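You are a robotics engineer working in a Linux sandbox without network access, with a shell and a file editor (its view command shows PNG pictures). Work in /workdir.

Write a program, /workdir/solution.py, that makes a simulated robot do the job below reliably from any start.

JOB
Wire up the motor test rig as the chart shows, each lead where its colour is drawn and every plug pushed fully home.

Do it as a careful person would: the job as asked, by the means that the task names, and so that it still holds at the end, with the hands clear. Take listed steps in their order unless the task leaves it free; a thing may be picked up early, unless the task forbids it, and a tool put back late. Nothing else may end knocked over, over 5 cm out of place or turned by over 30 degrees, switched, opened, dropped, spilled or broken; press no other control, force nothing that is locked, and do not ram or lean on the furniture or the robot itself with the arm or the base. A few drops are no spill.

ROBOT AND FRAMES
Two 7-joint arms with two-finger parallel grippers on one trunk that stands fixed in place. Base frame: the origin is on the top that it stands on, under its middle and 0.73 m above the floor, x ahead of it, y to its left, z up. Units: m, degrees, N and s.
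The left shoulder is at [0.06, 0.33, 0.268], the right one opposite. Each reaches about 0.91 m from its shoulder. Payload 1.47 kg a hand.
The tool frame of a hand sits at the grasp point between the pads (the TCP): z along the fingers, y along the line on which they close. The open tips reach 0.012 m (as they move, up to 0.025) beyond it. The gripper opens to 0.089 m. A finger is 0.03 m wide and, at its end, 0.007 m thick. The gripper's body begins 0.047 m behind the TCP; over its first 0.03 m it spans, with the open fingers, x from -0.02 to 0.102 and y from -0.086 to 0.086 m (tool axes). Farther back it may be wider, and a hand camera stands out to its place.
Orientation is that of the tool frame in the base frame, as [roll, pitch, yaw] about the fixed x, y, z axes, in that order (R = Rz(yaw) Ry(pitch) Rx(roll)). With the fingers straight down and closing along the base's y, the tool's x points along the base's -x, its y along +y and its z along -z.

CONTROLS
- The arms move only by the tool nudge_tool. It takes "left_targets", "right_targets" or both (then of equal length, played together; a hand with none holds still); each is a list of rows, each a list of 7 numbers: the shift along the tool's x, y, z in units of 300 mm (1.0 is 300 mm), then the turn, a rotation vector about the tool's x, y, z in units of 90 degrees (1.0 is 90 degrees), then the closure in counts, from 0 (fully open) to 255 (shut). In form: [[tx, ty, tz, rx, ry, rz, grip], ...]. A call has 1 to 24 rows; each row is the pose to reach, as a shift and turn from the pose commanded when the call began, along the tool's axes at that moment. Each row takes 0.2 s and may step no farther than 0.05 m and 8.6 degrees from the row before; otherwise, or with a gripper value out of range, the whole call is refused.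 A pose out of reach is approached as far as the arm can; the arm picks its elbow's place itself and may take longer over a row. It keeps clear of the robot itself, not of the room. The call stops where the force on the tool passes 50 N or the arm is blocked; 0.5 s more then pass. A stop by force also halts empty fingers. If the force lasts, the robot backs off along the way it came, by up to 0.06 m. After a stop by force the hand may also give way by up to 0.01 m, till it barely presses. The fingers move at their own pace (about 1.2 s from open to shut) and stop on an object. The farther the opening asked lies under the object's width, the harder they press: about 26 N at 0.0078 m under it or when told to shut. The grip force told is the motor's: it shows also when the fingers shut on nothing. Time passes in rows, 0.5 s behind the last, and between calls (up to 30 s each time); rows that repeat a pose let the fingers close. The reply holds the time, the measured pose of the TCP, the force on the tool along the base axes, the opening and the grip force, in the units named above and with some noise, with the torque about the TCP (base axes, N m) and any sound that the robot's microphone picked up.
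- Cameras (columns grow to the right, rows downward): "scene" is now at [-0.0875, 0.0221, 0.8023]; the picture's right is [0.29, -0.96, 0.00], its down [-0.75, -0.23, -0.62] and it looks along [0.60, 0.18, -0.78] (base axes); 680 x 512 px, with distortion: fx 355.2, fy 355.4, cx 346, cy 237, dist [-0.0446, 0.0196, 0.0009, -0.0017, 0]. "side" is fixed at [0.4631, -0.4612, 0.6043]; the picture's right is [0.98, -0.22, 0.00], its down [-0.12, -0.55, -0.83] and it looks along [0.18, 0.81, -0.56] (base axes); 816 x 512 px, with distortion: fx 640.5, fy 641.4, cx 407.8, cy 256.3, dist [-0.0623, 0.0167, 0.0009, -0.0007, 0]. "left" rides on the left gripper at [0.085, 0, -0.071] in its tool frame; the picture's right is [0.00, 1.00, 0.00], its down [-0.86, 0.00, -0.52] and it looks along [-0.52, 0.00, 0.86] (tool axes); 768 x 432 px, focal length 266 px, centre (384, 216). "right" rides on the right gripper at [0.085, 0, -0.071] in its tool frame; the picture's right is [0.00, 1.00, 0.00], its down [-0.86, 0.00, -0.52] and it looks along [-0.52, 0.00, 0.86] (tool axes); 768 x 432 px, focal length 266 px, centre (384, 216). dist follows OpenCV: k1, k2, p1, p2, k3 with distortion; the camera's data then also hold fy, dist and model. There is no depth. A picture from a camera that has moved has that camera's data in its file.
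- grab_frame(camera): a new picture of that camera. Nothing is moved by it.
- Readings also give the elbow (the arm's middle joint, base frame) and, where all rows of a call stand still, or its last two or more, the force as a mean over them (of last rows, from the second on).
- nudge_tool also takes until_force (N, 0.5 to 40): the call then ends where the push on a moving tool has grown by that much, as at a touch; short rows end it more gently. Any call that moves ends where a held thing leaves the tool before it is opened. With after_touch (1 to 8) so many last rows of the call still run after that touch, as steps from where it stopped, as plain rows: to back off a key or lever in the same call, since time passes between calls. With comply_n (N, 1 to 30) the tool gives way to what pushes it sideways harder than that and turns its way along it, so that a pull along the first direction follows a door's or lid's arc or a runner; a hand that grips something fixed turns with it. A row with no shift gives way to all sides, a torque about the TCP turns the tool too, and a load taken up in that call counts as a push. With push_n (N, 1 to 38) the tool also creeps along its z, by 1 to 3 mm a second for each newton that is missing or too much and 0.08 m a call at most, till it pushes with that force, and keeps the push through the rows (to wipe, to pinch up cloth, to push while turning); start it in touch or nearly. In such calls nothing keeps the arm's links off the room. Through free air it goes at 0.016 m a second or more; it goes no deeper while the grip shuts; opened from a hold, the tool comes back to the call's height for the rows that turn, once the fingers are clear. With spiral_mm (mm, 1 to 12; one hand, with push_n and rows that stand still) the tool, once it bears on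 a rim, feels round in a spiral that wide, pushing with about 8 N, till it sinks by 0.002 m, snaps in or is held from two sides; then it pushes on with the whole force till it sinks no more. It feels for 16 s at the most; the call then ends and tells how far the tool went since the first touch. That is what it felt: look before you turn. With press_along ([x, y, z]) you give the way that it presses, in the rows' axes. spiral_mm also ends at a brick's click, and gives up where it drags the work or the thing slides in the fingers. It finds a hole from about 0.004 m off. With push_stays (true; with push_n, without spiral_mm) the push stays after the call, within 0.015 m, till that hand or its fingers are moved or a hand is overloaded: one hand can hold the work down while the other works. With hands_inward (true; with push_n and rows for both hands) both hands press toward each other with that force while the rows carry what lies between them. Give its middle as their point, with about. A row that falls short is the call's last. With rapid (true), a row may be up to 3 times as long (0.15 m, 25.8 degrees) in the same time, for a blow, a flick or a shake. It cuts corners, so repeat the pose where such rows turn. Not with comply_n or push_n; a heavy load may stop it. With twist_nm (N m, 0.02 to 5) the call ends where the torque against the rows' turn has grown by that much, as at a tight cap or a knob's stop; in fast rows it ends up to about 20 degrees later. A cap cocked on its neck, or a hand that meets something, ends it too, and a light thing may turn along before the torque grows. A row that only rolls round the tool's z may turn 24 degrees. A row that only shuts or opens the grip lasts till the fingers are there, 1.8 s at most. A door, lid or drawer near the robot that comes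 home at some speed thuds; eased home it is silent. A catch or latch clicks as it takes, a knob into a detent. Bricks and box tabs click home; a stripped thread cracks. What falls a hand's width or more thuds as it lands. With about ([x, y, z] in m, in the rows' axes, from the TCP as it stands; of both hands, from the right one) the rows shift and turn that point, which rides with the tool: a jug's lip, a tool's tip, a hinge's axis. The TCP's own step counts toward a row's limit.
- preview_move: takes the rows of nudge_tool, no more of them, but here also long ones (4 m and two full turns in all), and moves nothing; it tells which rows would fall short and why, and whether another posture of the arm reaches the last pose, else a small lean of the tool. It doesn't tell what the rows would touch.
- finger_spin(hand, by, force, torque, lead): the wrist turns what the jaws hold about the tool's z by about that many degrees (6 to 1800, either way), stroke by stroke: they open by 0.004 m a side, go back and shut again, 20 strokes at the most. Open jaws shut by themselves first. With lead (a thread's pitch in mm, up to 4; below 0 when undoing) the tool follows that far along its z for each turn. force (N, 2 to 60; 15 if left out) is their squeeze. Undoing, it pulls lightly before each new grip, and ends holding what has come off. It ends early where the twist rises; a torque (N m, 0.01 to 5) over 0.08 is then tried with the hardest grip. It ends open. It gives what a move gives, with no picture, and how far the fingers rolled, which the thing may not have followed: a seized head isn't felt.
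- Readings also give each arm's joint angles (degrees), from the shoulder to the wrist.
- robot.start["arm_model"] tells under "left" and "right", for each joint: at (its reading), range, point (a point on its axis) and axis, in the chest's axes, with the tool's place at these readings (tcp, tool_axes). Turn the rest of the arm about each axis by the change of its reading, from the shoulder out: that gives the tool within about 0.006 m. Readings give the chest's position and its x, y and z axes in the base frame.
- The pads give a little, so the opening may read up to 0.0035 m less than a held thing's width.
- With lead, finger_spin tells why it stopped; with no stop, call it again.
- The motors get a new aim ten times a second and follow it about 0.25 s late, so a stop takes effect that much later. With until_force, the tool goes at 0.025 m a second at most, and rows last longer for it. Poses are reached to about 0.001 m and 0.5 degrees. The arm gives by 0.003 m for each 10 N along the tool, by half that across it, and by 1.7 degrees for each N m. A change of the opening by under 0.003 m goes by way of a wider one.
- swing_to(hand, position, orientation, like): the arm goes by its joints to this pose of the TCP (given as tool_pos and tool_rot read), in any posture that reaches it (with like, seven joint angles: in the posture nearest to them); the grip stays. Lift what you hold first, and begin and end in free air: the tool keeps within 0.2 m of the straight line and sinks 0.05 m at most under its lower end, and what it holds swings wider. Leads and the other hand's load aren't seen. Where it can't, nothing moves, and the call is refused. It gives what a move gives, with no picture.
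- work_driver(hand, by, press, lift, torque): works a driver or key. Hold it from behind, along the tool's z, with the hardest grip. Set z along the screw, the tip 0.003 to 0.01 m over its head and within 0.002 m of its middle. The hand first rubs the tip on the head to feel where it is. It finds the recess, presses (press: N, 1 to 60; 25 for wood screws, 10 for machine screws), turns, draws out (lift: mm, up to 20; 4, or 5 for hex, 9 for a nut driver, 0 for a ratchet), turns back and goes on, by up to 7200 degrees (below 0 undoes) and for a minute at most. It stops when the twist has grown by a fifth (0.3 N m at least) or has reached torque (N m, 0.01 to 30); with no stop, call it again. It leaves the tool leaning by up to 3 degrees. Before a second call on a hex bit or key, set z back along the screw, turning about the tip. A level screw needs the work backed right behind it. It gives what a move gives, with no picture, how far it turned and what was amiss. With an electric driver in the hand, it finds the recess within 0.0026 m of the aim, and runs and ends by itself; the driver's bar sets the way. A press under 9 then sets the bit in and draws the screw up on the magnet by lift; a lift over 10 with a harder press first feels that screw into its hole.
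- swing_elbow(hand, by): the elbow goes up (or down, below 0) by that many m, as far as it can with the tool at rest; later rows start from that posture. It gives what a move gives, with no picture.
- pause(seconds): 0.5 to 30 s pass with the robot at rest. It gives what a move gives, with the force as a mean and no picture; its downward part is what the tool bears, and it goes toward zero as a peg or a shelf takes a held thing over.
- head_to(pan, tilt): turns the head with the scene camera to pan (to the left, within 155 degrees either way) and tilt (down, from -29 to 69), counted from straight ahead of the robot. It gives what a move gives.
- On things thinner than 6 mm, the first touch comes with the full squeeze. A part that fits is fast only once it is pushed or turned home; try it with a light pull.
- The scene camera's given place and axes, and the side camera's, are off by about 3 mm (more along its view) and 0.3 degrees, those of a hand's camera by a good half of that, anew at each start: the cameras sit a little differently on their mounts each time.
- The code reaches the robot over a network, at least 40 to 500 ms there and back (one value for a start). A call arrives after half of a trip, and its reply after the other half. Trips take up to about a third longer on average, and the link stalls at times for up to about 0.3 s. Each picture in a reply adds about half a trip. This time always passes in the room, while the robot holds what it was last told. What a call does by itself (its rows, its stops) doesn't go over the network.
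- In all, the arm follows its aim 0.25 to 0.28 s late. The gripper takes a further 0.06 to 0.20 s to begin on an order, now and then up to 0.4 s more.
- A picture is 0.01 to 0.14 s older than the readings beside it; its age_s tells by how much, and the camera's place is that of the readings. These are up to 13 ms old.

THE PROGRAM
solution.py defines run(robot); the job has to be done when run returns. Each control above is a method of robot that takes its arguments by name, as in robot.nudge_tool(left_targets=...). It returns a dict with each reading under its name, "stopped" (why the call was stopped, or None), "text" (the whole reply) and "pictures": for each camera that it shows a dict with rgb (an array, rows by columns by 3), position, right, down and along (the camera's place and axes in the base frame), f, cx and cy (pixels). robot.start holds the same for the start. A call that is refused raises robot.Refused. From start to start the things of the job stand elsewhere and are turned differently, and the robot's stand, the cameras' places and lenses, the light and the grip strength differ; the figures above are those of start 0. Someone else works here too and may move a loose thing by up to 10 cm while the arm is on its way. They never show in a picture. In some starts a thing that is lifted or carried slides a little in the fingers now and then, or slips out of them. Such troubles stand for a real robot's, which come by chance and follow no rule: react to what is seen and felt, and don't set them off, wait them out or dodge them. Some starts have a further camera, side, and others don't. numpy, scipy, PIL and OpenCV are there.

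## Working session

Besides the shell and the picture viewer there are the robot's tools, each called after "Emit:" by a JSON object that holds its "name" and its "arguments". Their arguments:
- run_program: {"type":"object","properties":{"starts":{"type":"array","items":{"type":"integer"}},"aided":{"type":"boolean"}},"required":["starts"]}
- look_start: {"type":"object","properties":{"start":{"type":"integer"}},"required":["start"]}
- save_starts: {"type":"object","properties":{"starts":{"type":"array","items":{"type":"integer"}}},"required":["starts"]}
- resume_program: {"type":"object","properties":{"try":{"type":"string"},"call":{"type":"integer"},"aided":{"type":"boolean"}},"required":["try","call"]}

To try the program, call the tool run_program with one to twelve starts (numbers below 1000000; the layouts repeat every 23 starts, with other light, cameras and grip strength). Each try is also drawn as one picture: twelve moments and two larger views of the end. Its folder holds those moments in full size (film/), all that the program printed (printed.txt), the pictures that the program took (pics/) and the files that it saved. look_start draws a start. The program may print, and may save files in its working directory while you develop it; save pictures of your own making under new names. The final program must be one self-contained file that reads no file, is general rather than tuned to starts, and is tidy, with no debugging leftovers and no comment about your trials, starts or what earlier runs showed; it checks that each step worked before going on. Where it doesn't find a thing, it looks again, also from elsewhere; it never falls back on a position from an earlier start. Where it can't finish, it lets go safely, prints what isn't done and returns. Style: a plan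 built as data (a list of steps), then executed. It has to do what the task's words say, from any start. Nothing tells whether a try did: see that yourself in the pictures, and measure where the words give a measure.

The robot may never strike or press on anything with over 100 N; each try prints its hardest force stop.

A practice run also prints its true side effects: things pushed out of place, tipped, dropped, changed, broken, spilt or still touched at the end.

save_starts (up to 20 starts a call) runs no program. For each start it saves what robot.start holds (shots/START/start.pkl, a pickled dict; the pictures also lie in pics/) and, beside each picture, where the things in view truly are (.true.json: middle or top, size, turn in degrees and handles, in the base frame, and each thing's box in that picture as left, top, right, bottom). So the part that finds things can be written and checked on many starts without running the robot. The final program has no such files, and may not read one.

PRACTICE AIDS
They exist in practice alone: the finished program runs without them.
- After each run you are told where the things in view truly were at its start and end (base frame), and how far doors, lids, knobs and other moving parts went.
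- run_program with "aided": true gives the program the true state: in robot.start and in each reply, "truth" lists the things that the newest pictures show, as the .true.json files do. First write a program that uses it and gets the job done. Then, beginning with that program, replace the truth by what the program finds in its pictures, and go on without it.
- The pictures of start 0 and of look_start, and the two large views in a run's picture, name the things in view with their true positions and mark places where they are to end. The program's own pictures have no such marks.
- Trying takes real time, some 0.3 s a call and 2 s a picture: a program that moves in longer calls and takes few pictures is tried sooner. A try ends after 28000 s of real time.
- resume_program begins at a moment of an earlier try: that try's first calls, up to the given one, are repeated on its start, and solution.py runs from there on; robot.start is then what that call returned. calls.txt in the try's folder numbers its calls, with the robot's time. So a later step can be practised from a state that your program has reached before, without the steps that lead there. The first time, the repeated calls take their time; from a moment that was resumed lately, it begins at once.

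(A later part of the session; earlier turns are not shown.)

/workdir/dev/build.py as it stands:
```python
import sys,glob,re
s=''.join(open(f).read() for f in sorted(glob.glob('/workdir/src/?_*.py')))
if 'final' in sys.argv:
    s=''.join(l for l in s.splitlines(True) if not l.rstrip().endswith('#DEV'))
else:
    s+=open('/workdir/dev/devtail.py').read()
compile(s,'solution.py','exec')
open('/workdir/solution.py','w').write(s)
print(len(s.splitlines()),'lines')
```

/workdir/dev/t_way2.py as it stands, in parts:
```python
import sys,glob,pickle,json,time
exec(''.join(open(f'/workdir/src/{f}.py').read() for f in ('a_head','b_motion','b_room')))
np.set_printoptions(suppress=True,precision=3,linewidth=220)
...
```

```bash
cd /workdir && git -C /workdir status >/dev/null 2>&1; mv src/b_room.py src/b_arm.py && sed -i "s/'b_room'/'b_arm'/" dev/t_way.py dev/t_way2.py && ls src && python3 dev/build.py final && awk 'length>120' solution.py; grep -n "DEV\|log(\|trace" solution.py; python3 -m pyflakes solution.py 2>&1 | head; sed -n 85,150p solution.py; cat src/c_view.py src/d_rig.py
```

```text
a_head.py
b_arm.py
b_motion.py
c_view.py
d_rig.py
e_plugs.py
f_holds.py
g_job.py
1286 lines
308:        self.log = np.log(self.rgb + 3.0)
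560:    white = (np.ptp(paper - [0.1, 0.0, -0.15], axis=1) < 0.45) & (paper.mean(1) > np.log(25))
797:    def trace(self, colour, start, heading, length):
826:        path = self.trace(colour, self.rig.behind_plug(socket), self.rig.facing + 180, CABLE)
956:    path = survey.trace(colour, plug.front - (BARREL + CONE) * plug.axis, plug.heading + 180, 0.28)
python3.13: No module named pyflakes
                           np.array([FINGER_HALF_WIDTH, outer, bottom - back])))
    return blocks


# ---------------------------------------------------------------- keeping the arm off the furniture

# The left arm's joint angles for work: the hand over the table, the elbow out from under the shelf.
READY = np.array([-20.0, -6.0, 27.0, 117.0, 3.0, 68.0, -38.0])
# The bench's axes (along the wall, out from it, up) and blocks in them (low corner, high corner):
# the wall, the shelf, the room that the chart may take, and the table with what lies on it.
BENCH_AXES = np.array([direction(45.0), direction(-45.0), UP])
FURNITURE = np.array([[[-2.0, -2.0, -2.0], [2.0, -0.448, 2.0]], [[-2.0, -2.0, 0.665], [2.0, -0.204, 2.0]],
                      [[0.35, -0.29, -2.0], [0.89, -0.10, 0.265]], [[-2.0, -2.0, -2.0], [2.0, 2.0, 0.15]]])
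ELBOW_ROOM = 0.04


def arm_pose(start, postures):
    """For rows of joint angles: the left arm's joint points and axes, and its tool's place and axes."""
    model = start["arm_model"]["left"]
    turn = Rotation.from_matrix(np.tile(np.transpose(start["chest axes"]), (len(postures), 1, 1)))
    shift, points, axes = np.array(start["chest position"]), [], []
    for point, axis, change in zip(model["point"], model["axis"], np.radians(postures - model["at"]).T):
        points.append(turn.apply(point) + shift)
        axes.append(turn.apply(axis))
        step = Rotation.from_rotvec(change[:, None] * axes[-1])
        turn, shift = step * turn, step.apply(shift - points[-1]) + points[-1]
    tool = turn * Rotation.from_matrix(np.transpose(model["tool_axes"]))
    return points, axes, turn.apply(model["tcp"]) + shift, tool


def arm_balls(start, postures):
    """Balls that cover the left arm from its elbow on: their middles and radii."""
    points, axes, point, tool = arm_pose(start, postures)
    (elbow, wrist, _, flange), (elbow_axis, backward, wrist_axis, upward) = points[3:], axes[3:]
    bend = wrist + 0.253 * backward
    middles, radii = zip((elbow - 0.03 * elbow_axis, 0.06), (elbow + 0.065 * elbow_axis, 0.045), (bend, 0.045),
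                         (bend + 0.07 * elbow_axis, 0.045), (wrist + 0.16 * backward, 0.045),
                         (wrist + 0.09 * backward + 0.05 * wrist_axis, 0.045), (wrist + 0.04 * wrist_axis, 0.055),
                         (flange + 0.09 * upward, 0.06), (point + 0.07 * upward, 0.09),
                         (point + tool.apply(CAMERA_PLACE), 0.04), (point + 0.035 * upward, 0.065))
    return np.stack(middles, 1), np.array(radii)


def clearances(start, postures):
    """How far each ball of the arm is from each block of the furniture; below zero inside it."""
    middles, radii = arm_balls(start, postures)
    places = (middles @ BENCH_AXES.T)[:, :, None]
    beyond = np.maximum(FURNITURE[:, 0] - places, places - FURNITURE[:, 1])
    return np.linalg.norm(np.maximum(beyond, 0.0), axis=-1) + np.minimum(beyond.max(-1), 0.0) - radii[:, None]


def way_to_ready(start, joints, count=12):
    """Postures that lead from these joint angles to READY, along a line bent clear of the furniture."""
    shares = np.arange(1, count + 1) / count
    straight = joints + np.outer(shares, READY - joints)
    bends = np.sin(np.pi * np.outer(shares, [1, 2, 3])) / [1, 2, 3]

    def cost(weights):
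        lack = np.maximum(ELBOW_ROOM - clearances(start, straight + bends @ weights.reshape(3, 7)), 0.0)
        return np.r_[lack.ravel(), 0.0005 * weights]

    return straight + bends @ optimize.least_squares(cost, np.zeros(21)).x.reshape(3, 7)


# ---------------------------------------------------------------- moving a hand

# ---------------------------------------------------------------- pictures

class View:
    """One picture of the hand's camera; mount corrects the camera's given pose."""

    def __init__(self, picture, opening, mount=np.zeros(6)):
        self.f = picture["f"]
        self.centre = np.array([picture["cx"], picture["cy"]]) - 0.5
        self.given_origin = np.array(picture["position"], float)
        self.given_axes = Rotation.from_matrix([picture[k] for k in ("right", "down", "along")]).as_matrix()
        self.correct(mount)
        self.rgb = cv2.GaussianBlur(picture["rgb"].astype(np.float32), (0, 0), 0.6)
        self.log = np.log(self.rgb + 3.0)
        self.opening, self.solids = opening, []

    def correct(self, mount):
        self.origin = self.given_origin + mount[:3] @ self.given_axes
        self.axes = Rotation.from_rotvec(mount[3:]).as_matrix() @ self.given_axes

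    def project(self, points):
        local = (points - self.origin) @ self.axes.T
        return self.centre + self.f * local[..., :2] / np.maximum(local[..., 2:], 1e-3)

    def on_level(self, pixels, height):
        """Where the sight lines of these pixels meet a level plane."""
        rays = (np.asarray(pixels, float) - self.centre) / self.f @ self.axes[:2] + self.axes[2]
        return self.origin + rays * (height - self.origin[2]) / np.minimum(rays[..., 2:], -1e-3)

    def sample(self, image, points, outside=0.0):
        """Values of an image of this view at points in space."""
        pixels = self.project(points)
        where = [pixels[..., 1], pixels[..., 0]]
        layers = np.atleast_3d(image).transpose(2, 0, 1)
        values = [ndimage.map_coordinates(layer, where, order=1, cval=outside) for layer in layers]
        return values[0] if image.ndim == 2 else np.stack(values, -1)

    def mapping(self, corner, steps):
        """The matrix that takes the cells of a plane grid to this view's pixels."""
        lens = np.array([[self.f, 0, self.centre[0]], [0, self.f, self.centre[1]], [0, 0, 1]])
        return lens @ self.axes @ np.column_stack([*steps, corner - self.origin])

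    def tints(self):
        """Red over green and green over blue, as logarithms."""
        return self.log[..., 0] - self.log[..., 1], self.log[..., 1] - self.log[..., 2]

    def wood(self):
        """The tints of the table top in this light."""
        rg, gb = self.tints()
        woody = (rg > 0.05) & (rg < 0.45) & (gb > 0.2) & (gb < 0.7) & (self.rgb[..., 0] > 45)
        if woody.sum() < 2000:
            return 0.22, 0.37
        return float(np.median(rg[woody])), float(np.median(gb[woody]))

    def cover(self, solids):
        """Mask of the pixels that convex solids, given by their corners, take up."""
        mask = np.zeros(self.log.shape[:2], np.uint8)
        for solid in solids:
            pixels = self.project(solid).clip(-5000, 5000)
            cv2.fillConvexPoly(mask, cv2.convexHull(pixels.round().astype(np.int32)), 1)
        return mask > 0

    @cached_property
    def hidden(self):
        """Mask of the hand's own fingers and body, and of the known solids."""
        to_base = CAMERA_AXES.T @ self.given_axes
        fingers = [(corners(low - 0.001, high + 0.001) - CAMERA_PLACE) @ to_base + self.given_origin
                   for low, high in finger_blocks(self.opening)]
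        mask = self.cover(fingers + self.solids)
        mask[-28:] = True
        return mask

    @cached_property
    def colours(self):
        """For each lead's colour, how surely each pixel has it, judged against the wood around it."""
        (rg, gb), (wood_rg, wood_gb) = self.tints(), self.wood()
        light = self.log.mean(-1)
        darker = cv2.morphologyEx(light, cv2.MORPH_CLOSE, np.ones((27, 27), np.uint8)) - light
        bare = (abs(rg - wood_rg - 0.05) < 0.2) & (abs(gb - wood_gb - 0.17) < 0.28) & (darker < 0.45) & ~self.hidden
        bare = ndimage.binary_erosion(bare, iterations=2).astype(np.float32)[..., None]
        wide = np.array([wood_rg, 0.0, -wood_gb]) + np.median(self.log[..., 1])
        total, weight = 1e-5 * wide, 1e-5
        for sigma, share in ((7, 1.0), (25, 0.02)):
            total = total + share * cv2.GaussianBlur(self.log * bare, (0, 0), sigma)
            weight = weight + share * cv2.GaussianBlur(bare, (0, 0), sigma)[..., None]
        r, g, b = (self.log - total / weight).astype(np.float32).transpose(2, 0, 1)
        black = 2 * (b - r) - g
        black -= cv2.morphologyEx(black, cv2.MORPH_OPEN, np.ones((37, 37), np.uint8)).clip(0)
        maps = {"red": ramp(r - g, 0.2, 0.5),
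                "yellow": ramp(g - b, 0.15, 0.42) * ramp(gb - wood_gb, 0.2, 0.4) * ramp(-abs(r - g), -0.4, -0.25),
                "green": ramp(g - r, 0.25, 0.55) * ramp(gb - wood_gb, -0.35, -0.15)}
        maps["black"] = ramp(black, 0.4, 0.75) * (1 - np.maximum.reduce(list(maps.values()))) * ramp(r - g, -0.5, -0.3)
        for colour, strength in zip(COLOURS, (r - g, g - b + 0.7 * r, g - r, black)):
            peak = cv2.dilate(strength * maps[colour] * ~self.hidden, np.ones((17, 17), np.uint8))
            core = maps[colour] * ramp(strength / (peak.clip(0) + 0.01), 0.25, 0.5)
            maps[colour] = np.minimum(maps[colour], cv2.morphologyEx(core, cv2.MORPH_CLOSE, np.ones((7, 7), np.uint8)))
        return {colour: chance * ~self.hidden for colour, chance in maps.items()}


def largest_patch(mask):
    """Pixels (column, row) of the largest solid patch of a mask, or None."""
    solid = cv2.morphologyEx(mask.astype(np.uint8), cv2.MORPH_OPEN, np.ones((7, 7), np.uint8))
    count, labels, stats, _ = cv2.connectedComponentsWithStats(solid)
    if count < 2 or stats[1:, cv2.CC_STAT_AREA].max() < 800:
        return None
    return np.argwhere(labels == 1 + stats[1:, cv2.CC_STAT_AREA].argmax())[:, ::-1]


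def blue_and_yellow(view):
    """Masks of the motor's blue and the meter's yellow."""
    (rg, gb), (wood_rg, wood_gb) = view.tints(), view.wood()
    return (rg < wood_rg - 0.4) & (gb < wood_gb - 0.3), (abs(rg - wood_rg - 0.08) < 0.2) & (gb > wood_gb + 0.4)


# ---------------------------------------------------------------- the rig and its chart

class Rig:
    """The row of boxes, known by its eight sockets from left to right."""

    def __init__(self, sockets):
        self.sockets = np.array(sockets)
        self.middle = self.sockets.mean(0) * [1, 1, 0]
        along = np.linalg.svd((self.sockets - self.sockets.mean(0))[:, :2])[2][0]
        self.along = np.append(along * np.sign(along @ (self.sockets[-1] - self.sockets[0])[:2]), 0.0)
        self.out = np.cross(self.along, UP)
        self.axes = np.array([self.along, self.out, UP])
        self.facing = heading_of(-self.out)

    def point(self, along, out, height):
        """A point given along the row, out from the boxes' fronts and above the table."""
        return self.middle + np.array([along, out, height]) @ self.axes

    def local(self, points):
        return (points - self.middle) @ self.axes.T

    @cached_property
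    def blocks(self):
        """The boxes, their feet and what stands on them, as (low corner, high corner) in the rig's axes."""
        blocks = []
        for middle in self.local(self.sockets)[:, 0].reshape(4, 2).mean(1):
            for half, front, back, top in ((BOX_WIDTH / 2, 0.0, BOX_DEPTH, BOX_TOP),
                                           (BOX_WIDTH / 2, 0.010, BOX_DEPTH, 0.004),
                                           (0.03, -0.025, BOX_DEPTH, BOX_TOP + 0.035)):
                blocks.append((np.array([middle - half, -back, 0.0]), np.array([middle + half, front, top])))
        return blocks

    def plug_block(self, socket):
        """The block that a plug in that socket takes up."""
        middle = self.local(self.sockets[socket])
        return middle - [RADIUS, 0.0, RADIUS], middle + [RADIUS, BARREL + CONE, RADIUS]

    def behind_plug(self, socket):
        """Where the cable leaves a plug in that socket."""
        return self.sockets[socket] + (BARREL + CONE) * self.out

    def solid(self, block):
        """The corners of a block, a little enlarged, in the base frame."""
        return self.middle + corners(block[0] - 0.001, block[1] + 0.001) @ self.axes


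def ring_peaks(view, middle, along):
    """Rings on the upright plane through middle, left to right: points at the sockets' height, and their scores."""
    step = 0.001
    across, heights = np.meshgrid(np.arange(-0.5, 0.5, step), np.arange(-0.02, 0.1, step))
    points = middle * [1, 1, 0] + across[..., None] * along + heights[..., None] * UP
    face = view.sample(view.log, points).astype(np.float32)
    radius = np.hypot(*np.mgrid[-13:14, -13:14]) * step

    def band(inner, outer):
        kernel = ((radius >= inner) & (radius <= outer)).astype(np.float32)
        mean = cv2.filter2D(face, -1, kernel / kernel.sum())
        return mean, (cv2.filter2D(face * face, -1, kernel / kernel.sum()) - mean * mean).sum(-1).clip(0)

    (ring, ring_spread), (around, around_spread) = band(0.005, 0.0072), band(0.0105, 0.013)
    score = np.linalg.norm(ring - around, axis=-1) / np.sqrt(ring_spread + around_spread + 0.01)
    score[(ring[..., 1] > around[..., 1]) | (face[..., 0] == 0)] = 0
    peaks = (score == ndimage.maximum_filter(score, 25)) & (score > 0.85)
    found = view.on_level(view.project(points[peaks]), SOCKET_HEIGHT)
    order = np.argsort(found @ along)
    return found[order], score[peaks][order]


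def find_rig(view):
    """The rig as one wide view shows it, or None."""
    patches = [largest_patch(mask) for mask in blue_and_yellow(view)]
    if any(patch is None for patch in patches):
        return None
    motor, meter = [view.on_level(patch, BOX_TOP) for patch in patches]
    along = unit(motor.mean(0) - meter.mean(0))
    outline = cv2.boxPoints(cv2.minAreaRect(np.vstack([motor, meter])[:, :2].astype(np.float32)))
    edges = unit(np.c_[outline - np.roll(outline, 1, 0), np.zeros(4)])
    along = edges[np.argmax(edges @ along)]
    out = np.cross(along, UP)
    back = meter.mean(0) + out * (np.percentile(meter @ out, 1) - meter.mean(0) @ out)
    found, scores = ring_peaks(view, back + BOX_DEPTH * out, along)
    pairs = [(i, j) for i, j in combinations(range(len(found)), 2)
             if np.linalg.norm(found[j] - found[i] - SOCKET_GAP * along) < 0.007]
    rows = [row for row in map(np.ravel, combinations(pairs, 4)) if scores[row].mean() > 1.4]
    for row in sorted(rows, key=lambda row: -scores[row].mean()):
        rig = Rig(found[row])
        places = rig.local(rig.sockets)
        if abs(places[:, 1]).max() < 0.006 and np.diff(places[::2, 0]).min() > BOX_WIDTH - 0.01:
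            return rig
    return None


def ring_pixel(view, guess, along):
    """Pixel of the middle of the socket's ring near guess, or None where it isn't seen whole."""
    angles = np.linspace(0, 2 * np.pi, 32, endpoint=False)
    spokes = np.cos(angles)[:, None] * along + np.sin(angles)[:, None] * UP
    radii = RING + np.linspace(-0.003, 0.003, 25)
    steps = np.arange(-0.008, 0.0081, 0.001)
    shifts = (steps[:, None, None] * along + steps[None, :, None] * UP).reshape(-1, 3)
    inner, outer = [view.sample(view.log, guess + shifts[:, None] + spokes * r) for r in (RING - 0.002, RING + 0.002)]
    change = inner - outer
    centre = guess + shifts[np.argmax(np.linalg.norm(change.mean(1), axis=1) - change.std(1).sum(1) / 3)]
    for _ in range(3):
        profiles = view.sample(view.rgb, centre + spokes[:, None] * radii[:, None], np.nan)
        if np.isnan(profiles).any():
            return None
        inner, outer = profiles[:, :4].mean(1), profiles[:, -4:].mean(1)
        axis = (inner - outer).mean(0)
        contrast = (inner - outer) @ axis
        if np.linalg.norm(axis) < 6 or contrast.min() < 0.15 * np.median(contrast):
            return None
        share = ((profiles - outer[:, None]) @ axis / contrast[:, None]).clip(0, 1)
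        edge = radii[0] + (radii[-1] - radii[0]) * share.mean(1)
        terms = np.c_[np.cos(angles), np.sin(angles), np.cos(2 * angles), np.sin(2 * angles), np.ones(32)]
        fit = np.linalg.lstsq(terms, edge, rcond=None)[0]
        centre = centre + fit[0] * along + fit[1] * UP
    if np.std(edge - terms @ fit) > 0.0004 or abs(fit[4] - RING) > 0.0012:
        return None
    return view.project(centre)


def measure_sockets(rig, views):
    """Fit the sockets and the camera's mount to several views; gives the rig and the mount."""
    mount = np.zeros(6)
    for _ in range(2):
        seen = [(view, k, ring_pixel(view, socket, rig.along)) for view in views
                for k, socket in enumerate(rig.sockets) if np.linalg.norm(socket - view.origin) < 0.3]
        seen = [item for item in seen if item[2] is not None]
        counts = Counter(k for _, k, _ in seen)
        if min(counts[k] for k in range(8)) < 2:
            raise Trouble("not every socket is seen from two places")

        def errors(x):
            for view in views:
                view.correct(x[:6])
            sockets = x[6:].reshape(8, 3)
            pixels = np.ravel([view.project(sockets[k]) - pixel for view, k, pixel in seen])
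            return np.r_[pixels / 0.4, x[:3] / 0.002, x[3:6] / 0.004, (sockets[:, 2] - SOCKET_HEIGHT) / 0.004]

        fit = optimize.least_squares(errors, np.r_[mount, rig.sockets.ravel()], loss="soft_l1", x_scale=0.001)
        mount, rig = fit.x[:6], Rig(fit.x[6:].reshape(8, 3))
        misfit = np.median(abs(errors(fit.x)))
    if misfit > 3 or abs(rig.local(rig.sockets)[:, 1]).max() > 0.01:
        raise Trouble("the views of the sockets don't agree")
    return rig, mount


def wires_across(line):
    """Places and colours of the thin strokes on white paper along a line of log pixels."""
    paper = ndimage.grey_closing(line, size=(13, 1))
    ink = (paper - line).max(1)
    white = (np.ptp(paper - [0.1, 0.0, -0.15], axis=1) < 0.45) & (paper.mean(1) > np.log(25))
    labels, count = ndimage.label((ink > 0.35) & white)
    strokes = []
    for place, in ndimage.maximum_position(ink, labels, np.arange(1, count + 1)):
        likeness = unit(INKS) @ unit(paper[place] - line[place])
        if likeness.max() > 0.94:
            strokes.append((place, COLOURS[likeness.argmax()]))
    return strokes


def read_chart(view, rig):
    """The colour drawn to each of the eight sockets, left to right, or None.

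    Lines across the chart just under its panels cut the eight wires.  The wires
    of the motor and the meter must run into panels of those boxes' colours.
    """
    rows, columns = view.log.shape[:2]
    panels = [ndimage.uniform_filter(mask.astype(np.float32), 3) for mask in blue_and_yellow(view)]
    steps = np.arange(columns, dtype=np.float32)[::int(np.sign(view.axes[0] @ rig.along))]
    rise = np.sign(view.axes[1] @ UP)
    votes = Counter()
    for slope in np.arange(-0.24, 0.241, 0.02):
        heights = (np.arange(0, rows, 2)[:, None] + slope * (steps - columns / 2)).astype(np.float32)
        lines = cv2.remap(view.log, np.tile(steps, (len(heights), 1)), heights, cv2.INTER_LINEAR)
        for height, line in zip(heights, lines):
            strokes = wires_across(line)
            for first in range(len(strokes) - 7):
                places, colours = zip(*strokes[first:first + 8])
                gaps = np.diff(places)
                if sorted(colours) != sorted(COLOURS * 2) or gaps.max() > 2.6 * gaps.min():
                    continue
                above = np.arange(0, gaps.mean())
                tests = [(panel, int(np.clip(places[k] + share * gaps[k], 0, columns - 1)))
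                         for panel, k in zip(panels, (6, 4)) for share in (-0.3, 0.5, 1.3)]
                if all(ndimage.map_coordinates(panel, [height[at] + rise * above, steps[at] + 0 * above], order=1).max()
                       > 0.5 for panel, at in tests):
                    votes[colours] += 1
    if not votes:
        return None
    colours, count = votes.most_common(1)[0]
    return colours if count >= 4 and count > 0.75 * votes.total() else None
```

```bash
cd /workdir && cat src/e_plugs.py src/f_holds.py
```

```text
# ---------------------------------------------------------------- plugs and cables

class Plug(namedtuple("Plug", "front heading rise score")):
    """A plug: the middle of its barrel's front, where its pin points, and how well it was seen."""

    @property
    def axis(self):
        return direction(self.heading, self.rise)

    @property
    def middle(self):
        return self.front - BARREL / 2 * self.axis


def plug_template(angle):
    """Weights, a millimetre a cell, that match a plug's outline about the middle of its barrel."""
    rows, columns = np.mgrid[-45:46, -45:46] * 0.001
    c, s = np.cos(np.radians(angle)), np.sin(np.radians(angle))
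    ahead, aside = columns * c + rows * s - BARREL / 2, abs(rows * c - columns * s)
    template = np.zeros(rows.shape, np.float32)
    for weight, start, end, inner, outer in ((0.5, -0.024, -0.002, 0.0, 0.0025), (0.5, -0.024, -0.002, 0.0025, 0.0048),
                                             (-0.7, -0.024, -0.002, 0.009, 0.012), (-0.3, 0.003, 0.008, 0.0035, 0.006),
                                             (-0.2, 0.020, 0.030, 0.0, 0.003), (0.15, -0.035, -0.028, 0.0, 0.002),
                                             (0.15, -0.055, -0.043, 0.0, 0.002)):
        zone = (ahead >= start) & (ahead <= end) & (aside >= inner) & (aside <= outer)
        template += weight * zone / zone.sum()
    return template / 1.3


def overlap(plug, other):
    gap = plug.middle - other.middle
    return abs(gap @ other.axis) < BARREL and np.linalg.norm(np.cross(gap, other.axis)) < 1.6 * RADIUS


def outline(view, plug, with_rim):
    """Points round a plug's outline as that view sees it, and the outward directions there."""
    axis, sight = plug.axis, unit(plug.middle - view.origin)
    side = unit(np.cross(axis, sight))
    forward, over = np.cross(sight, side), np.cross(side, axis)
    over = over * np.sign(over @ forward)
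    behind = np.r_[np.linspace(0.004, BARREL - 0.003, 8), BARREL + 0.004, BARREL + 0.007, BARREL + CONE]
    radii = np.r_[[RADIUS] * 8, 0.0034, 0.0029, 0.0022]
    rim = np.radians([42, 49, 56] if with_rim else [])[:, None]
    points, normals = [], []
    for way in (side, -side):
        points += [plug.front - behind[:, None] * axis + radii[:, None] * way,
                   plug.front + RADIUS * (np.cos(rim) * way + np.sin(rim) * over)]
        normals += [np.tile(way, (len(behind), 1)), unit(np.sin(rim) * forward + np.cos(rim) * way * (over @ forward))]
    return np.vstack(points), np.vstack(normals)


def outline_contrast(view, chance, plug, margin, swell=0.0, with_rim=True):
    """How much more of the plug's colour lies inside than outside, at points round its outline."""
    points, normals = outline(view, plug, with_rim)
    inside, outside = view.sample(chance, points + np.array([swell - margin, swell + margin])[:, None, None] * normals)
    return inside - outside


def fit_plug(views, colour, guess):
    """Fit a plug to several views, from a guess that may be wrong in height and in which end is which.

    The plug is taken to lie on the table unless a raised one fits clearly better.
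    """
    def plug_at(x, score=0.0):
        height, rise = x[4:] if len(x) > 4 else (RADIUS, 0.0)
        return Plug(np.array([*x[:2], height]), np.degrees(x[2] / 0.02), np.degrees(rise / 0.02), score)

    def misfit(x, maps, margin):
        plug = plug_at(x)
        lowest = min(plug.front[2], plug.front[2] - BARREL * plug.axis[2])
        contrasts = [outline_contrast(view, chance, plug, margin, x[3], rim)
                     for view, chance, rim in zip(views, maps, rims)]
        return np.r_[1 - np.concatenate(contrasts), min(lowest - RADIUS, 0) / 0.0005, x[3] / 0.002]

    def start(heading, height, rise):
        front = flat(guess.middle) + height * UP + BARREL / 2 * direction(heading, rise)
        return np.r_[front[:2], np.radians(heading) * 0.02, 0.0, front[2], np.radians(rise) * 0.02]

    rough, fine = [[cv2.GaussianBlur(view.colours[colour], (0, 0), sigma) for view in views] for sigma in (2.5, 1.0)]
    fits = []
    for heading in (guess.heading, guess.heading + 180):
        behind = np.array([unit(guess.middle - view.origin) @ direction(heading) for view in views])
        rims = behind >= min(behind.max(), -0.2)
        starts = [start(heading, *pose) for pose in product(np.arange(RADIUS, 0.05, 0.004), (0, -15, 15, -30))]
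        for x in (starts[0][:4], min(starts, key=lambda x: np.sum(misfit(x, rough, 0.002) ** 2))):
            for maps, margin in ((rough, 0.002), (fine, 0.001)):
                x = optimize.least_squares(misfit, x, args=(maps, margin), x_scale=0.001, max_nfev=15, ftol=0.002).x
            plug = plug_at(x)
            score = np.mean([outline_contrast(view, view.colours[colour], plug, 0.0018, x[3]).mean() for view in views])
            across = np.linspace(-0.002, 0.002, 5)[:, None] * np.cross(plug.axis, UP)
            ends = plug.front + np.array([-0.043, 0.020])[:, None, None] * plug.axis + across
            tail, tip = np.mean([view.sample(view.colours[colour], ends).max(1) for view in views], 0)
            merit = (score - misfit(x, fine, 0.001)[:-2].mean()) / 2 + 0.15 * (tail - tip) - 0.025 * (len(x) > 4)
            fits.append((merit, plug_at(x, float(score))))
            FITS.append((round(float(merit), 3), len(x), round(float(x[3]) * 1000, 1), fits[-1][1]))  #DEV
    return max(fits, key=lambda fit: fit[0])[1]


class Survey:
    """The leads in front of the rig, as maps from straight above: a millimetre a cell, a layer a colour.

    A place in space is taken by a lead where all views that show it agree on that.  What lies
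    on the table is found first, and the pixels that it explains don't count for places higher up.
    """

    CORNER, SIZE, STEP = np.array([-0.5, -0.1]), (950, 380), 0.004

    def __init__(self, rig, views, chart):
        self.rig, self.views = rig, views
        colours = [np.dstack([255 * view.colours[colour] for colour in COLOURS]).astype(np.uint8) for view in views]
        leads = [np.maximum(image.max(-1), 255 * ndimage.binary_dilation(view.hidden)).astype(np.uint8)
                 for view, image in zip(views, colours)]
        heights = np.arange(0.002, 0.062, 0.0025)
        grids = [[view.mapping(rig.point(*self.CORNER, height), 0.001 * rig.axes[:2]) for view in views]
                 for height in heights]
        levels = [self.level(matrices, leads, colours) for matrices in grids[:4]]
        for k, image in enumerate(leads):
            explained = np.maximum.reduce([cv2.warpPerspective(level, matrices[k], image.shape[::-1])
                                           for level, matrices in zip(levels, grids)])
            colours[k] = colours[k] * (cv2.dilate(explained, np.ones((3, 3), np.uint8)) < 128)
        levels += [self.level(matrices, leads, colours) for matrices in grids[4:]]
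        self.maps, self.low, self.raised, self.high = [
            dict(zip(COLOURS, np.maximum.reduce(part).transpose(2, 0, 1) / np.float32(255)))
            for part in (levels, levels[:10], levels[3:], levels[10:])]
        gaps = {socket: self.gap_at(socket, colour) for socket, colour in enumerate(chart)}
        self.gaps = {socket: gap for socket, gap in gaps.items() if gap is not None}
        self.tops = np.zeros(self.SIZE[::-1], np.float32)
        for low, high in rig.blocks + [rig.plug_block(socket) for socket in self.gaps]:
            left, back, right, front = (np.r_[low[:2] - self.CORNER, high[:2] - self.CORNER + 0.002] * 1000).astype(int)
            self.tops[back:front, left:right] = np.maximum(self.tops[back:front, left:right], high[2])

    def level(self, matrices, leads, colours):
        """One level plane's cells: how surely each colour takes them up."""
        def drawn(images, outside):
            return [cv2.warpPerspective(image, matrix, self.SIZE, flags=cv2.WARP_INVERSE_MAP | cv2.INTER_LINEAR,
                                        borderValue=(outside,) * 4) for image, matrix in zip(images, matrices)]

        taken = np.minimum.reduce(drawn(leads, 255))
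        where = np.nonzero(taken > 20)
        votes = sum(image[where] / 255 for image in drawn(colours, 0))
        share = ramp(votes, 1.0, 1.7) * ramp(votes / (votes.sum(-1, keepdims=True) + 0.01), 0.5, 0.65)
        level = np.zeros((*taken.shape, len(COLOURS)), np.uint8)
        level[where] = taken[where][:, None] * share
        return level

    def cells(self, points):
        return (self.rig.local(points)[..., :2] - self.CORNER) / 0.001

    def sample(self, image, points):
        cells = self.cells(points)
        return ndimage.map_coordinates(image, [cells[..., 1], cells[..., 0]], order=1)

    def erased(self, image, points, width):
        """A copy of a map without a stripe along these points."""
        return cv2.polylines(image.copy(), [self.cells(points).round().astype(np.int32)], False, 0, round(width * 1000))

    def views_of(self, point):
        """The three views that show a point best."""
        def remoteness(view):
            return np.linalg.norm(point - view.origin) + view.sample(view.hidden * 1.0, point[None], 1.0)[0]
        return sorted(self.views, key=remoteness)[:3]

    def gap_at(self, socket, colour):
        """How far the plug in a socket stands off it, or None where the socket has no plug of that colour."""
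        rig, gaps = self.rig, np.arange(-0.004, PIN, 0.001)
        rear = rig.sockets[socket] + np.outer(np.linspace(BARREL, BARREL + CONE, 6), rig.out)
        contrasts, weights = np.zeros(len(gaps)), np.ones(len(gaps))
        for view in self.views_of(rear[-1]):
            shown = 1.0 - ndimage.binary_dilation(view.hidden, iterations=2)
            for k, gap in enumerate(gaps):
                plug = Plug(rig.sockets[socket] + gap * rig.out, rig.facing, 0.0, 0.0)
                weight = view.sample(shown, outline(view, plug, False)[0])
                contrasts[k] += weight @ outline_contrast(view, view.colours[colour], plug, 0.0012, with_rim=False)
                weights[k] += weight.sum()
        scores = contrasts / weights
        return gaps[scores.argmax()] if scores.max() * self.sample(self.high[colour], rear).mean() > 0.2 else None

    def plugs(self, colour, count):
        """The likeliest loose plugs of a colour, best first."""
        high = self.high[colour]
        for socket in self.gaps:
            high = self.erased(high, self.rig.sockets[socket] + np.outer([0, BARREL + CONE], self.rig.out), 0.022)
        top = np.maximum(self.low[colour], high)
        best, angles = np.zeros_like(top), np.zeros_like(top)
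        for angle in range(0, 360, 10):
            score = cv2.filter2D(top, -1, plug_template(angle))
            best, angles = np.maximum(best, score), np.where(score > best, angle, angles)
        guesses = []
        for row, column in np.argwhere((best == ndimage.maximum_filter(best, 9)) & (best > 0.4)):
            heading = heading_of(self.rig.along) - angles[row, column]
            middle = self.rig.point(*self.CORNER + [0.001 * column, 0.001 * row], RADIUS)
            guesses.append(Plug(middle + BARREL / 2 * direction(heading), heading, 0.0, best[row, column]))
        fits = [fit_plug(self.views_of(guess.middle), colour, guess) for guess in distinct(guesses)[:count + 1]]
        return distinct(fits)[:count]

    def trace(self, colour, start, heading, length):
        """Points, one STEP apart, along the cable that leaves start with that heading, as far as it is seen.

        The cable may pass under other leads on its way.
        """
        covers = cv2.dilate(merged(self.maps, colour), np.ones((5, 5), np.uint8))
        image = np.maximum(cv2.GaussianBlur(self.maps[colour], (0, 0), 1.2), 0.2 * covers)
        turns = np.array([-18.0, -9.0, -3.0, 0.0, 3.0, 9.0, 18.0])
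        paths, headings, scores = flat(start)[None, None], np.array([heading]), np.zeros(1)
        best = 0.0, paths[0]
        for _ in range(int(length / self.STEP)):
            parents = np.repeat(np.arange(len(paths)), len(turns))
            headings = (headings[:, None] + turns).ravel()
            ends = paths[parents, -1] + self.STEP * direction(headings)
            scores = (scores[:, None] - 0.003 * turns ** 2).ravel() + self.sample(image, ends) - 0.3
            order = np.argsort(-scores)
            states = np.c_[ends[order, :2] / 0.0015, headings[order] / 8].round()
            kept = order[np.sort(np.unique(states, axis=0, return_index=True)[1])[:60]]
            kept = kept[scores[kept] > scores[kept[0]] - 1.2]
            paths = np.concatenate([paths[parents[kept]], ends[kept, None]], axis=1)
            headings, scores = headings[kept], scores[kept]
            if scores[0] > best[0]:
                best = scores[0], paths[0]
            elif scores[0] < best[0] - 2.5:
                break
        return best[1]

    def cable_end(self, colour, socket):
        """Where the cable from a seated plug is last seen, as a plug without a score."""
        path = self.trace(colour, self.rig.behind_plug(socket), self.rig.facing + 180, CABLE)
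        if len(path) < 20:
            raise Trouble("its loose end isn't in sight")
        heading = heading_of(path[-1] - path[-5])
        return Plug(path[-1] + RADIUS * UP + (BARREL + CONE) * direction(heading), heading, 0.0, 0.0)

    def clutter(self, image, points, headings, inner, outer):
        """Square millimetres taken in a map on both sides of these points, along the fingers' width."""
        aside = np.arange(inner + 0.0005, outer, 0.0015)
        grid = np.stack(np.meshgrid(np.arange(-0.016, 0.0161, 0.0016), np.r_[aside, -aside]), -1).reshape(-1, 2)
        return (self.sample(image, spread(points, headings, grid)) > 0.5).sum(-1) * 1.5 * 1.6

    def collides(self, points, headings, gap, roll=0.0):
        """Whether a hand with its tool point there would meet a box or a seated plug."""
        spots = [np.stack(np.meshgrid(*[np.linspace(a, b, int((b - a) / 0.01) + 2) for a, b in zip(low[:2], high[:2])],
                                      high[2]), -1).reshape(-1, 3) for low, high in finger_blocks(gap) + [HAND_BODY]]
        spots = tool_axes(0.0, 0.0, roll).apply(np.vstack(spots))
        tops = self.sample(self.tops, spread(points, headings, spots))
        return (tops > np.maximum(points[..., 2:] + spots[:, 2], 0.001)).any(-1)


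def merged(maps, but=None):
    """One map of all colours but that one."""
    return np.maximum.reduce([image for colour, image in maps.items() if colour != but])


def spread(points, headings, grid):
    """For each point and heading, the places that a grid of (ahead, aside) gives."""
    ahead = direction(headings)[..., None, :]
    return points[..., None, :] + grid[:, :1] * ahead + grid[:, 1:2] * np.cross(UP, ahead)


def distinct(plugs):
    """The plugs, best first, without those that overlap a better one."""
    plugs = sorted(plugs, key=lambda plug: -plug.score)
    return [plug for k, plug in enumerate(plugs) if not any(overlap(plug, other) for other in plugs[:k])]


# ---------------------------------------------------------------- choosing where to take hold

Hold = namedtuple("Hold", "plug behind point heading roll gap cost")
Drag = namedtuple("Drag", "hold point heading cost")


def awkwardness(survey, points, headings):
    """1 for each reason why a barrel lying there can't be taken and turned to the boxes without its cable wrapping."""
    wrist = wrist_heading(points, headings)
    return 1.0 * (wrist_room(points, wrist) < 9) + (abs(wrist - wrist_heading(points, survey.rig.facing)) > 185)


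def hand_axis(headings, roll):
    """The way from the tool's point up to the wrist."""
    return direction(headings - 90.0, 90.0 - roll)


def barred(survey, points, wrists, gap, roll=0.0):
    """Whether the hand can't get to these places, for the arm's reach, the wrist's stops or the boxes."""
    return ((stretch(points + WRIST * hand_axis(wrists, roll)) > REACH) | (wrist_room(points, wrists) < 9)
            | survey.collides(points, wrists, gap, roll))


def mess_at(survey, maps, colour, points, headings, gap):
    """Square millimetres of leads under and between the fingers, besides what they are to hold."""
    return (survey.clutter(merged(maps, colour), points, headings, 0.0, gap / 2 + 0.008)
            + survey.clutter(maps[colour], points, headings, gap / 2 - 0.0012, gap / 2 + 0.008))


def dislike(points, failures):
    """A cost for holds near those that failed."""
    return sum(0.7 * (np.linalg.norm(flat(points - failure), axis=-1) < 0.014) for failure in failures)


def barrel_holds(survey, plug, behind, wrist, costs):
    """Holds at these distances behind a plug's front; the hand tips sideways to keep clear of the boxes."""
    spots, wrists = plug.front - behind[:, None] * plug.axis, np.full(len(behind), wrist)
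    for roll in (0, 5, -5, 9, -9, 12, -12, 15, -15):
        over = FINGERTIP - RADIUS + (BARREL_GAP / 2 + 0.007) * abs(np.tan(np.radians(roll)))
        points = spots + over * hand_axis(wrist, roll)
        totals = costs + (roll / 20) ** 2 + 100 * barred(survey, points, wrists, BARREL_GAP, roll)
        yield from (Hold(plug, *place, wrist, roll, BARREL_GAP, total) for *place, total in zip(behind, points, totals))


def cheapest(choices):
    return min(choices, key=lambda choice: choice.cost)


def plugging_hold(survey, colour, plug, failures):
    """The best hold on a plug's barrel from which it can be plugged in; its cost is under 1 where that is clear."""
    behind = np.arange(0.019, 0.0301, 0.0025)
    spots, wrist = plug.front - behind[:, None] * plug.axis, wrist_heading(plug.middle, plug.heading)
    costs = (mess_at(survey, survey.maps, colour, spots, wrist, BARREL_GAP) / 20 + (behind - behind[0]) / 0.03
             + 10 * awkwardness(survey, plug.middle, wrist) + dislike(spots, failures)
             + 10 * ramp(plug.score, 0.7, 0.55) + 3 * ramp(abs(plug.rise), 9, 20))
    return cheapest(barrel_holds(survey, plug, behind, wrist, costs))


def drag_holds(survey, colour, plug, path, failures):
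    """The best holds, either way round, on a plug and on the cable behind it."""
    holds = []
    for turn in (0, 180):
        behind = np.arange(0.007, 0.0321, 0.005)
        spots, wrist = plug.front - behind[:, None] * plug.axis, wrist_heading(plug.middle, plug.heading + turn)
        strewn = ramp(mess_at(survey, survey.maps, colour, spots, wrist, BARREL_GAP), 0, 20)
        costs = (mess_at(survey, survey.raised, colour, spots, wrist, BARREL_GAP) / 10 + strewn
                 + abs(behind - 0.017) / 0.03 + 10 * ramp(plug.score, 0.7, 0.5) + 3 * dislike(spots, failures))
        hold = cheapest(barrel_holds(survey, plug, behind, wrist, costs))
        if np.interp(hold.behind, behind, strewn) > 0.5 and not hold.roll:
            hold = hold._replace(point=hold.point + CABLE_THICKNESS * UP)
        inner = np.arange(4, len(path) - 3)
        behind = BARREL + CONE + Survey.STEP * inner
        points = (path[inner - 2] + path[inner] + path[inner + 2]) / 3 + FINGERTIP * UP
        wrists = wrist_heading(points, heading_of(path[inner - 3] - path[inner + 3]) + turn)
        costs = (mess_at(survey, survey.maps, colour, points, wrists, CABLE_GAP) / 10 + behind / 0.06
                 + 3 * ramp(survey.sample(survey.maps[colour], points), 0.7, 0.3) + 3 * dislike(points, failures)
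                 + 100 * barred(survey, points, wrists, CABLE_GAP))
        holds.append(hold)
        holds += [Hold(plug, behind[k], points[k], wrists[k], 0, CABLE_GAP, costs[k]) for k in costs.argsort()[:1]]
    return sorted(holds, key=lambda hold: hold.cost + 0.002 * abs(hold.heading - survey.rig.facing))


def trailing_turn(arm, shifts):
    """How far a rod swings round, its far end sliding on the table, when its near end is shifted."""
    start = np.radians(wrapped(heading_of(-arm) - heading_of(shifts)))
    end = 2 * np.arctan(np.tan(start / 2) * np.exp(-np.linalg.norm(shifts, axis=1) / (np.linalg.norm(arm) + 1e-3)))
    return np.degrees(end - start)


def best_drag(survey, colour, plug, anchor, failures):
    """How to take a plug that can't be plugged in from where it lies to a clear place; anchor is its other end."""
    rig = survey.rig
    path = survey.trace(colour, plug.front - (BARREL + CONE) * plug.axis, plug.heading + 180, 0.28)
    steps = np.arange(-0.15, 0.151, 0.0125)
    along, out, twists = [axis.ravel() for axis in np.meshgrid(steps, steps, [0, -25, 25, -50, 50, -80, 80])]
    shifts = np.c_[along, out] @ rig.axes[:2]
    drags = []
    for hold in drag_holds(survey, colour, plug, path, failures)[:3]:
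        length, start = hold.behind, flat(hold.point - 0.022 * hand_axis(hold.heading, hold.roll)) + FINGERTIP * UP
        moving = np.vstack([plug.front, path[:int(length / Survey.STEP) + 8]])
        taken = np.maximum(merged(survey.maps, colour), survey.erased(survey.maps[colour], moving, 0.018))
        arm, limp = flat(plug.front - 0.019 * plug.axis - start), ramp(length, 0.03, 0.09)
        turns = twists + limp * trailing_turn(arm, shifts)
        points, wrists, headings = start + shifts, hold.heading + turns, plug.heading + turns
        barrels = points + np.linalg.norm(arm) * direction(heading_of(arm) + turns)
        moved = np.linalg.norm(flat(barrels - start - arm), axis=1) + abs(turns) * 0.0005
        costs = (hold.cost + np.linalg.norm(shifts, axis=1) / 0.15 + abs(twists) * (0.012 + 0.3 * limp ** 2)
                 + (shifts @ unit(arm + 0.001 * plug.axis)).clip(0) * limp / 0.01 + 5 * ramp(moved, 0.03, 0.02)
                 + 0.003 * abs(wrapped(headings - rig.facing)))
        for places in (points, barrels):
            along, out, _ = rig.local(places).T
            costs += 10 * ramp(abs(along), 0.28, 0.36) + 10 * ramp(stretch(places), REACH - 0.03, REACH)
            costs += 10 * ramp(out, 0.18, 0.22) + 2 * ramp(out, 0.08, 0.03) + 20 * ramp(out, 0.045, 0.02)
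        if anchor is not None:
            costs += 20 * ramp(np.linalg.norm(flat(points - anchor), axis=1), 0.75 * (CABLE - length), CABLE - length)
        kept = np.argsort(costs)[:700]
        points, wrists, barrels, headings = points[kept], wrists[kept], barrels[kept], headings[kept]
        costs = (costs[kept] + survey.clutter(taken, barrels, headings, 0.0, 0.02) / 25
                 + sum(survey.clutter(taken, barrels + way * direction(headings), headings, 0.0, 0.032) / 300
                       for way in (-0.016, 0.016))
                 + survey.clutter(taken, points, wrists, 0.0, hold.gap / 2 + 0.008) / 50
                 + 100 * barred(survey, points, wrists, hold.gap)
                 + 2 * survey.collides(barrels - 0.005 * rig.out, headings, BARREL_GAP)
                 + 3 * sum(awkwardness(survey, barrels, headings + error) for error in (-25, 0, 25)))
        k = costs.argmin()
        drags.append(Drag(hold, points[k], wrists[k], costs[k]))
    return cheapest(drags)
```

```bash
cd /workdir && cp solution.py backup/solution_final2.py && rm -rf backup/src_final2 && cp -r src backup/src_final2 && md5sum solution.py
```

```text
e9ce8a9623bbbe253b38b24681bb8109  solution.py
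```

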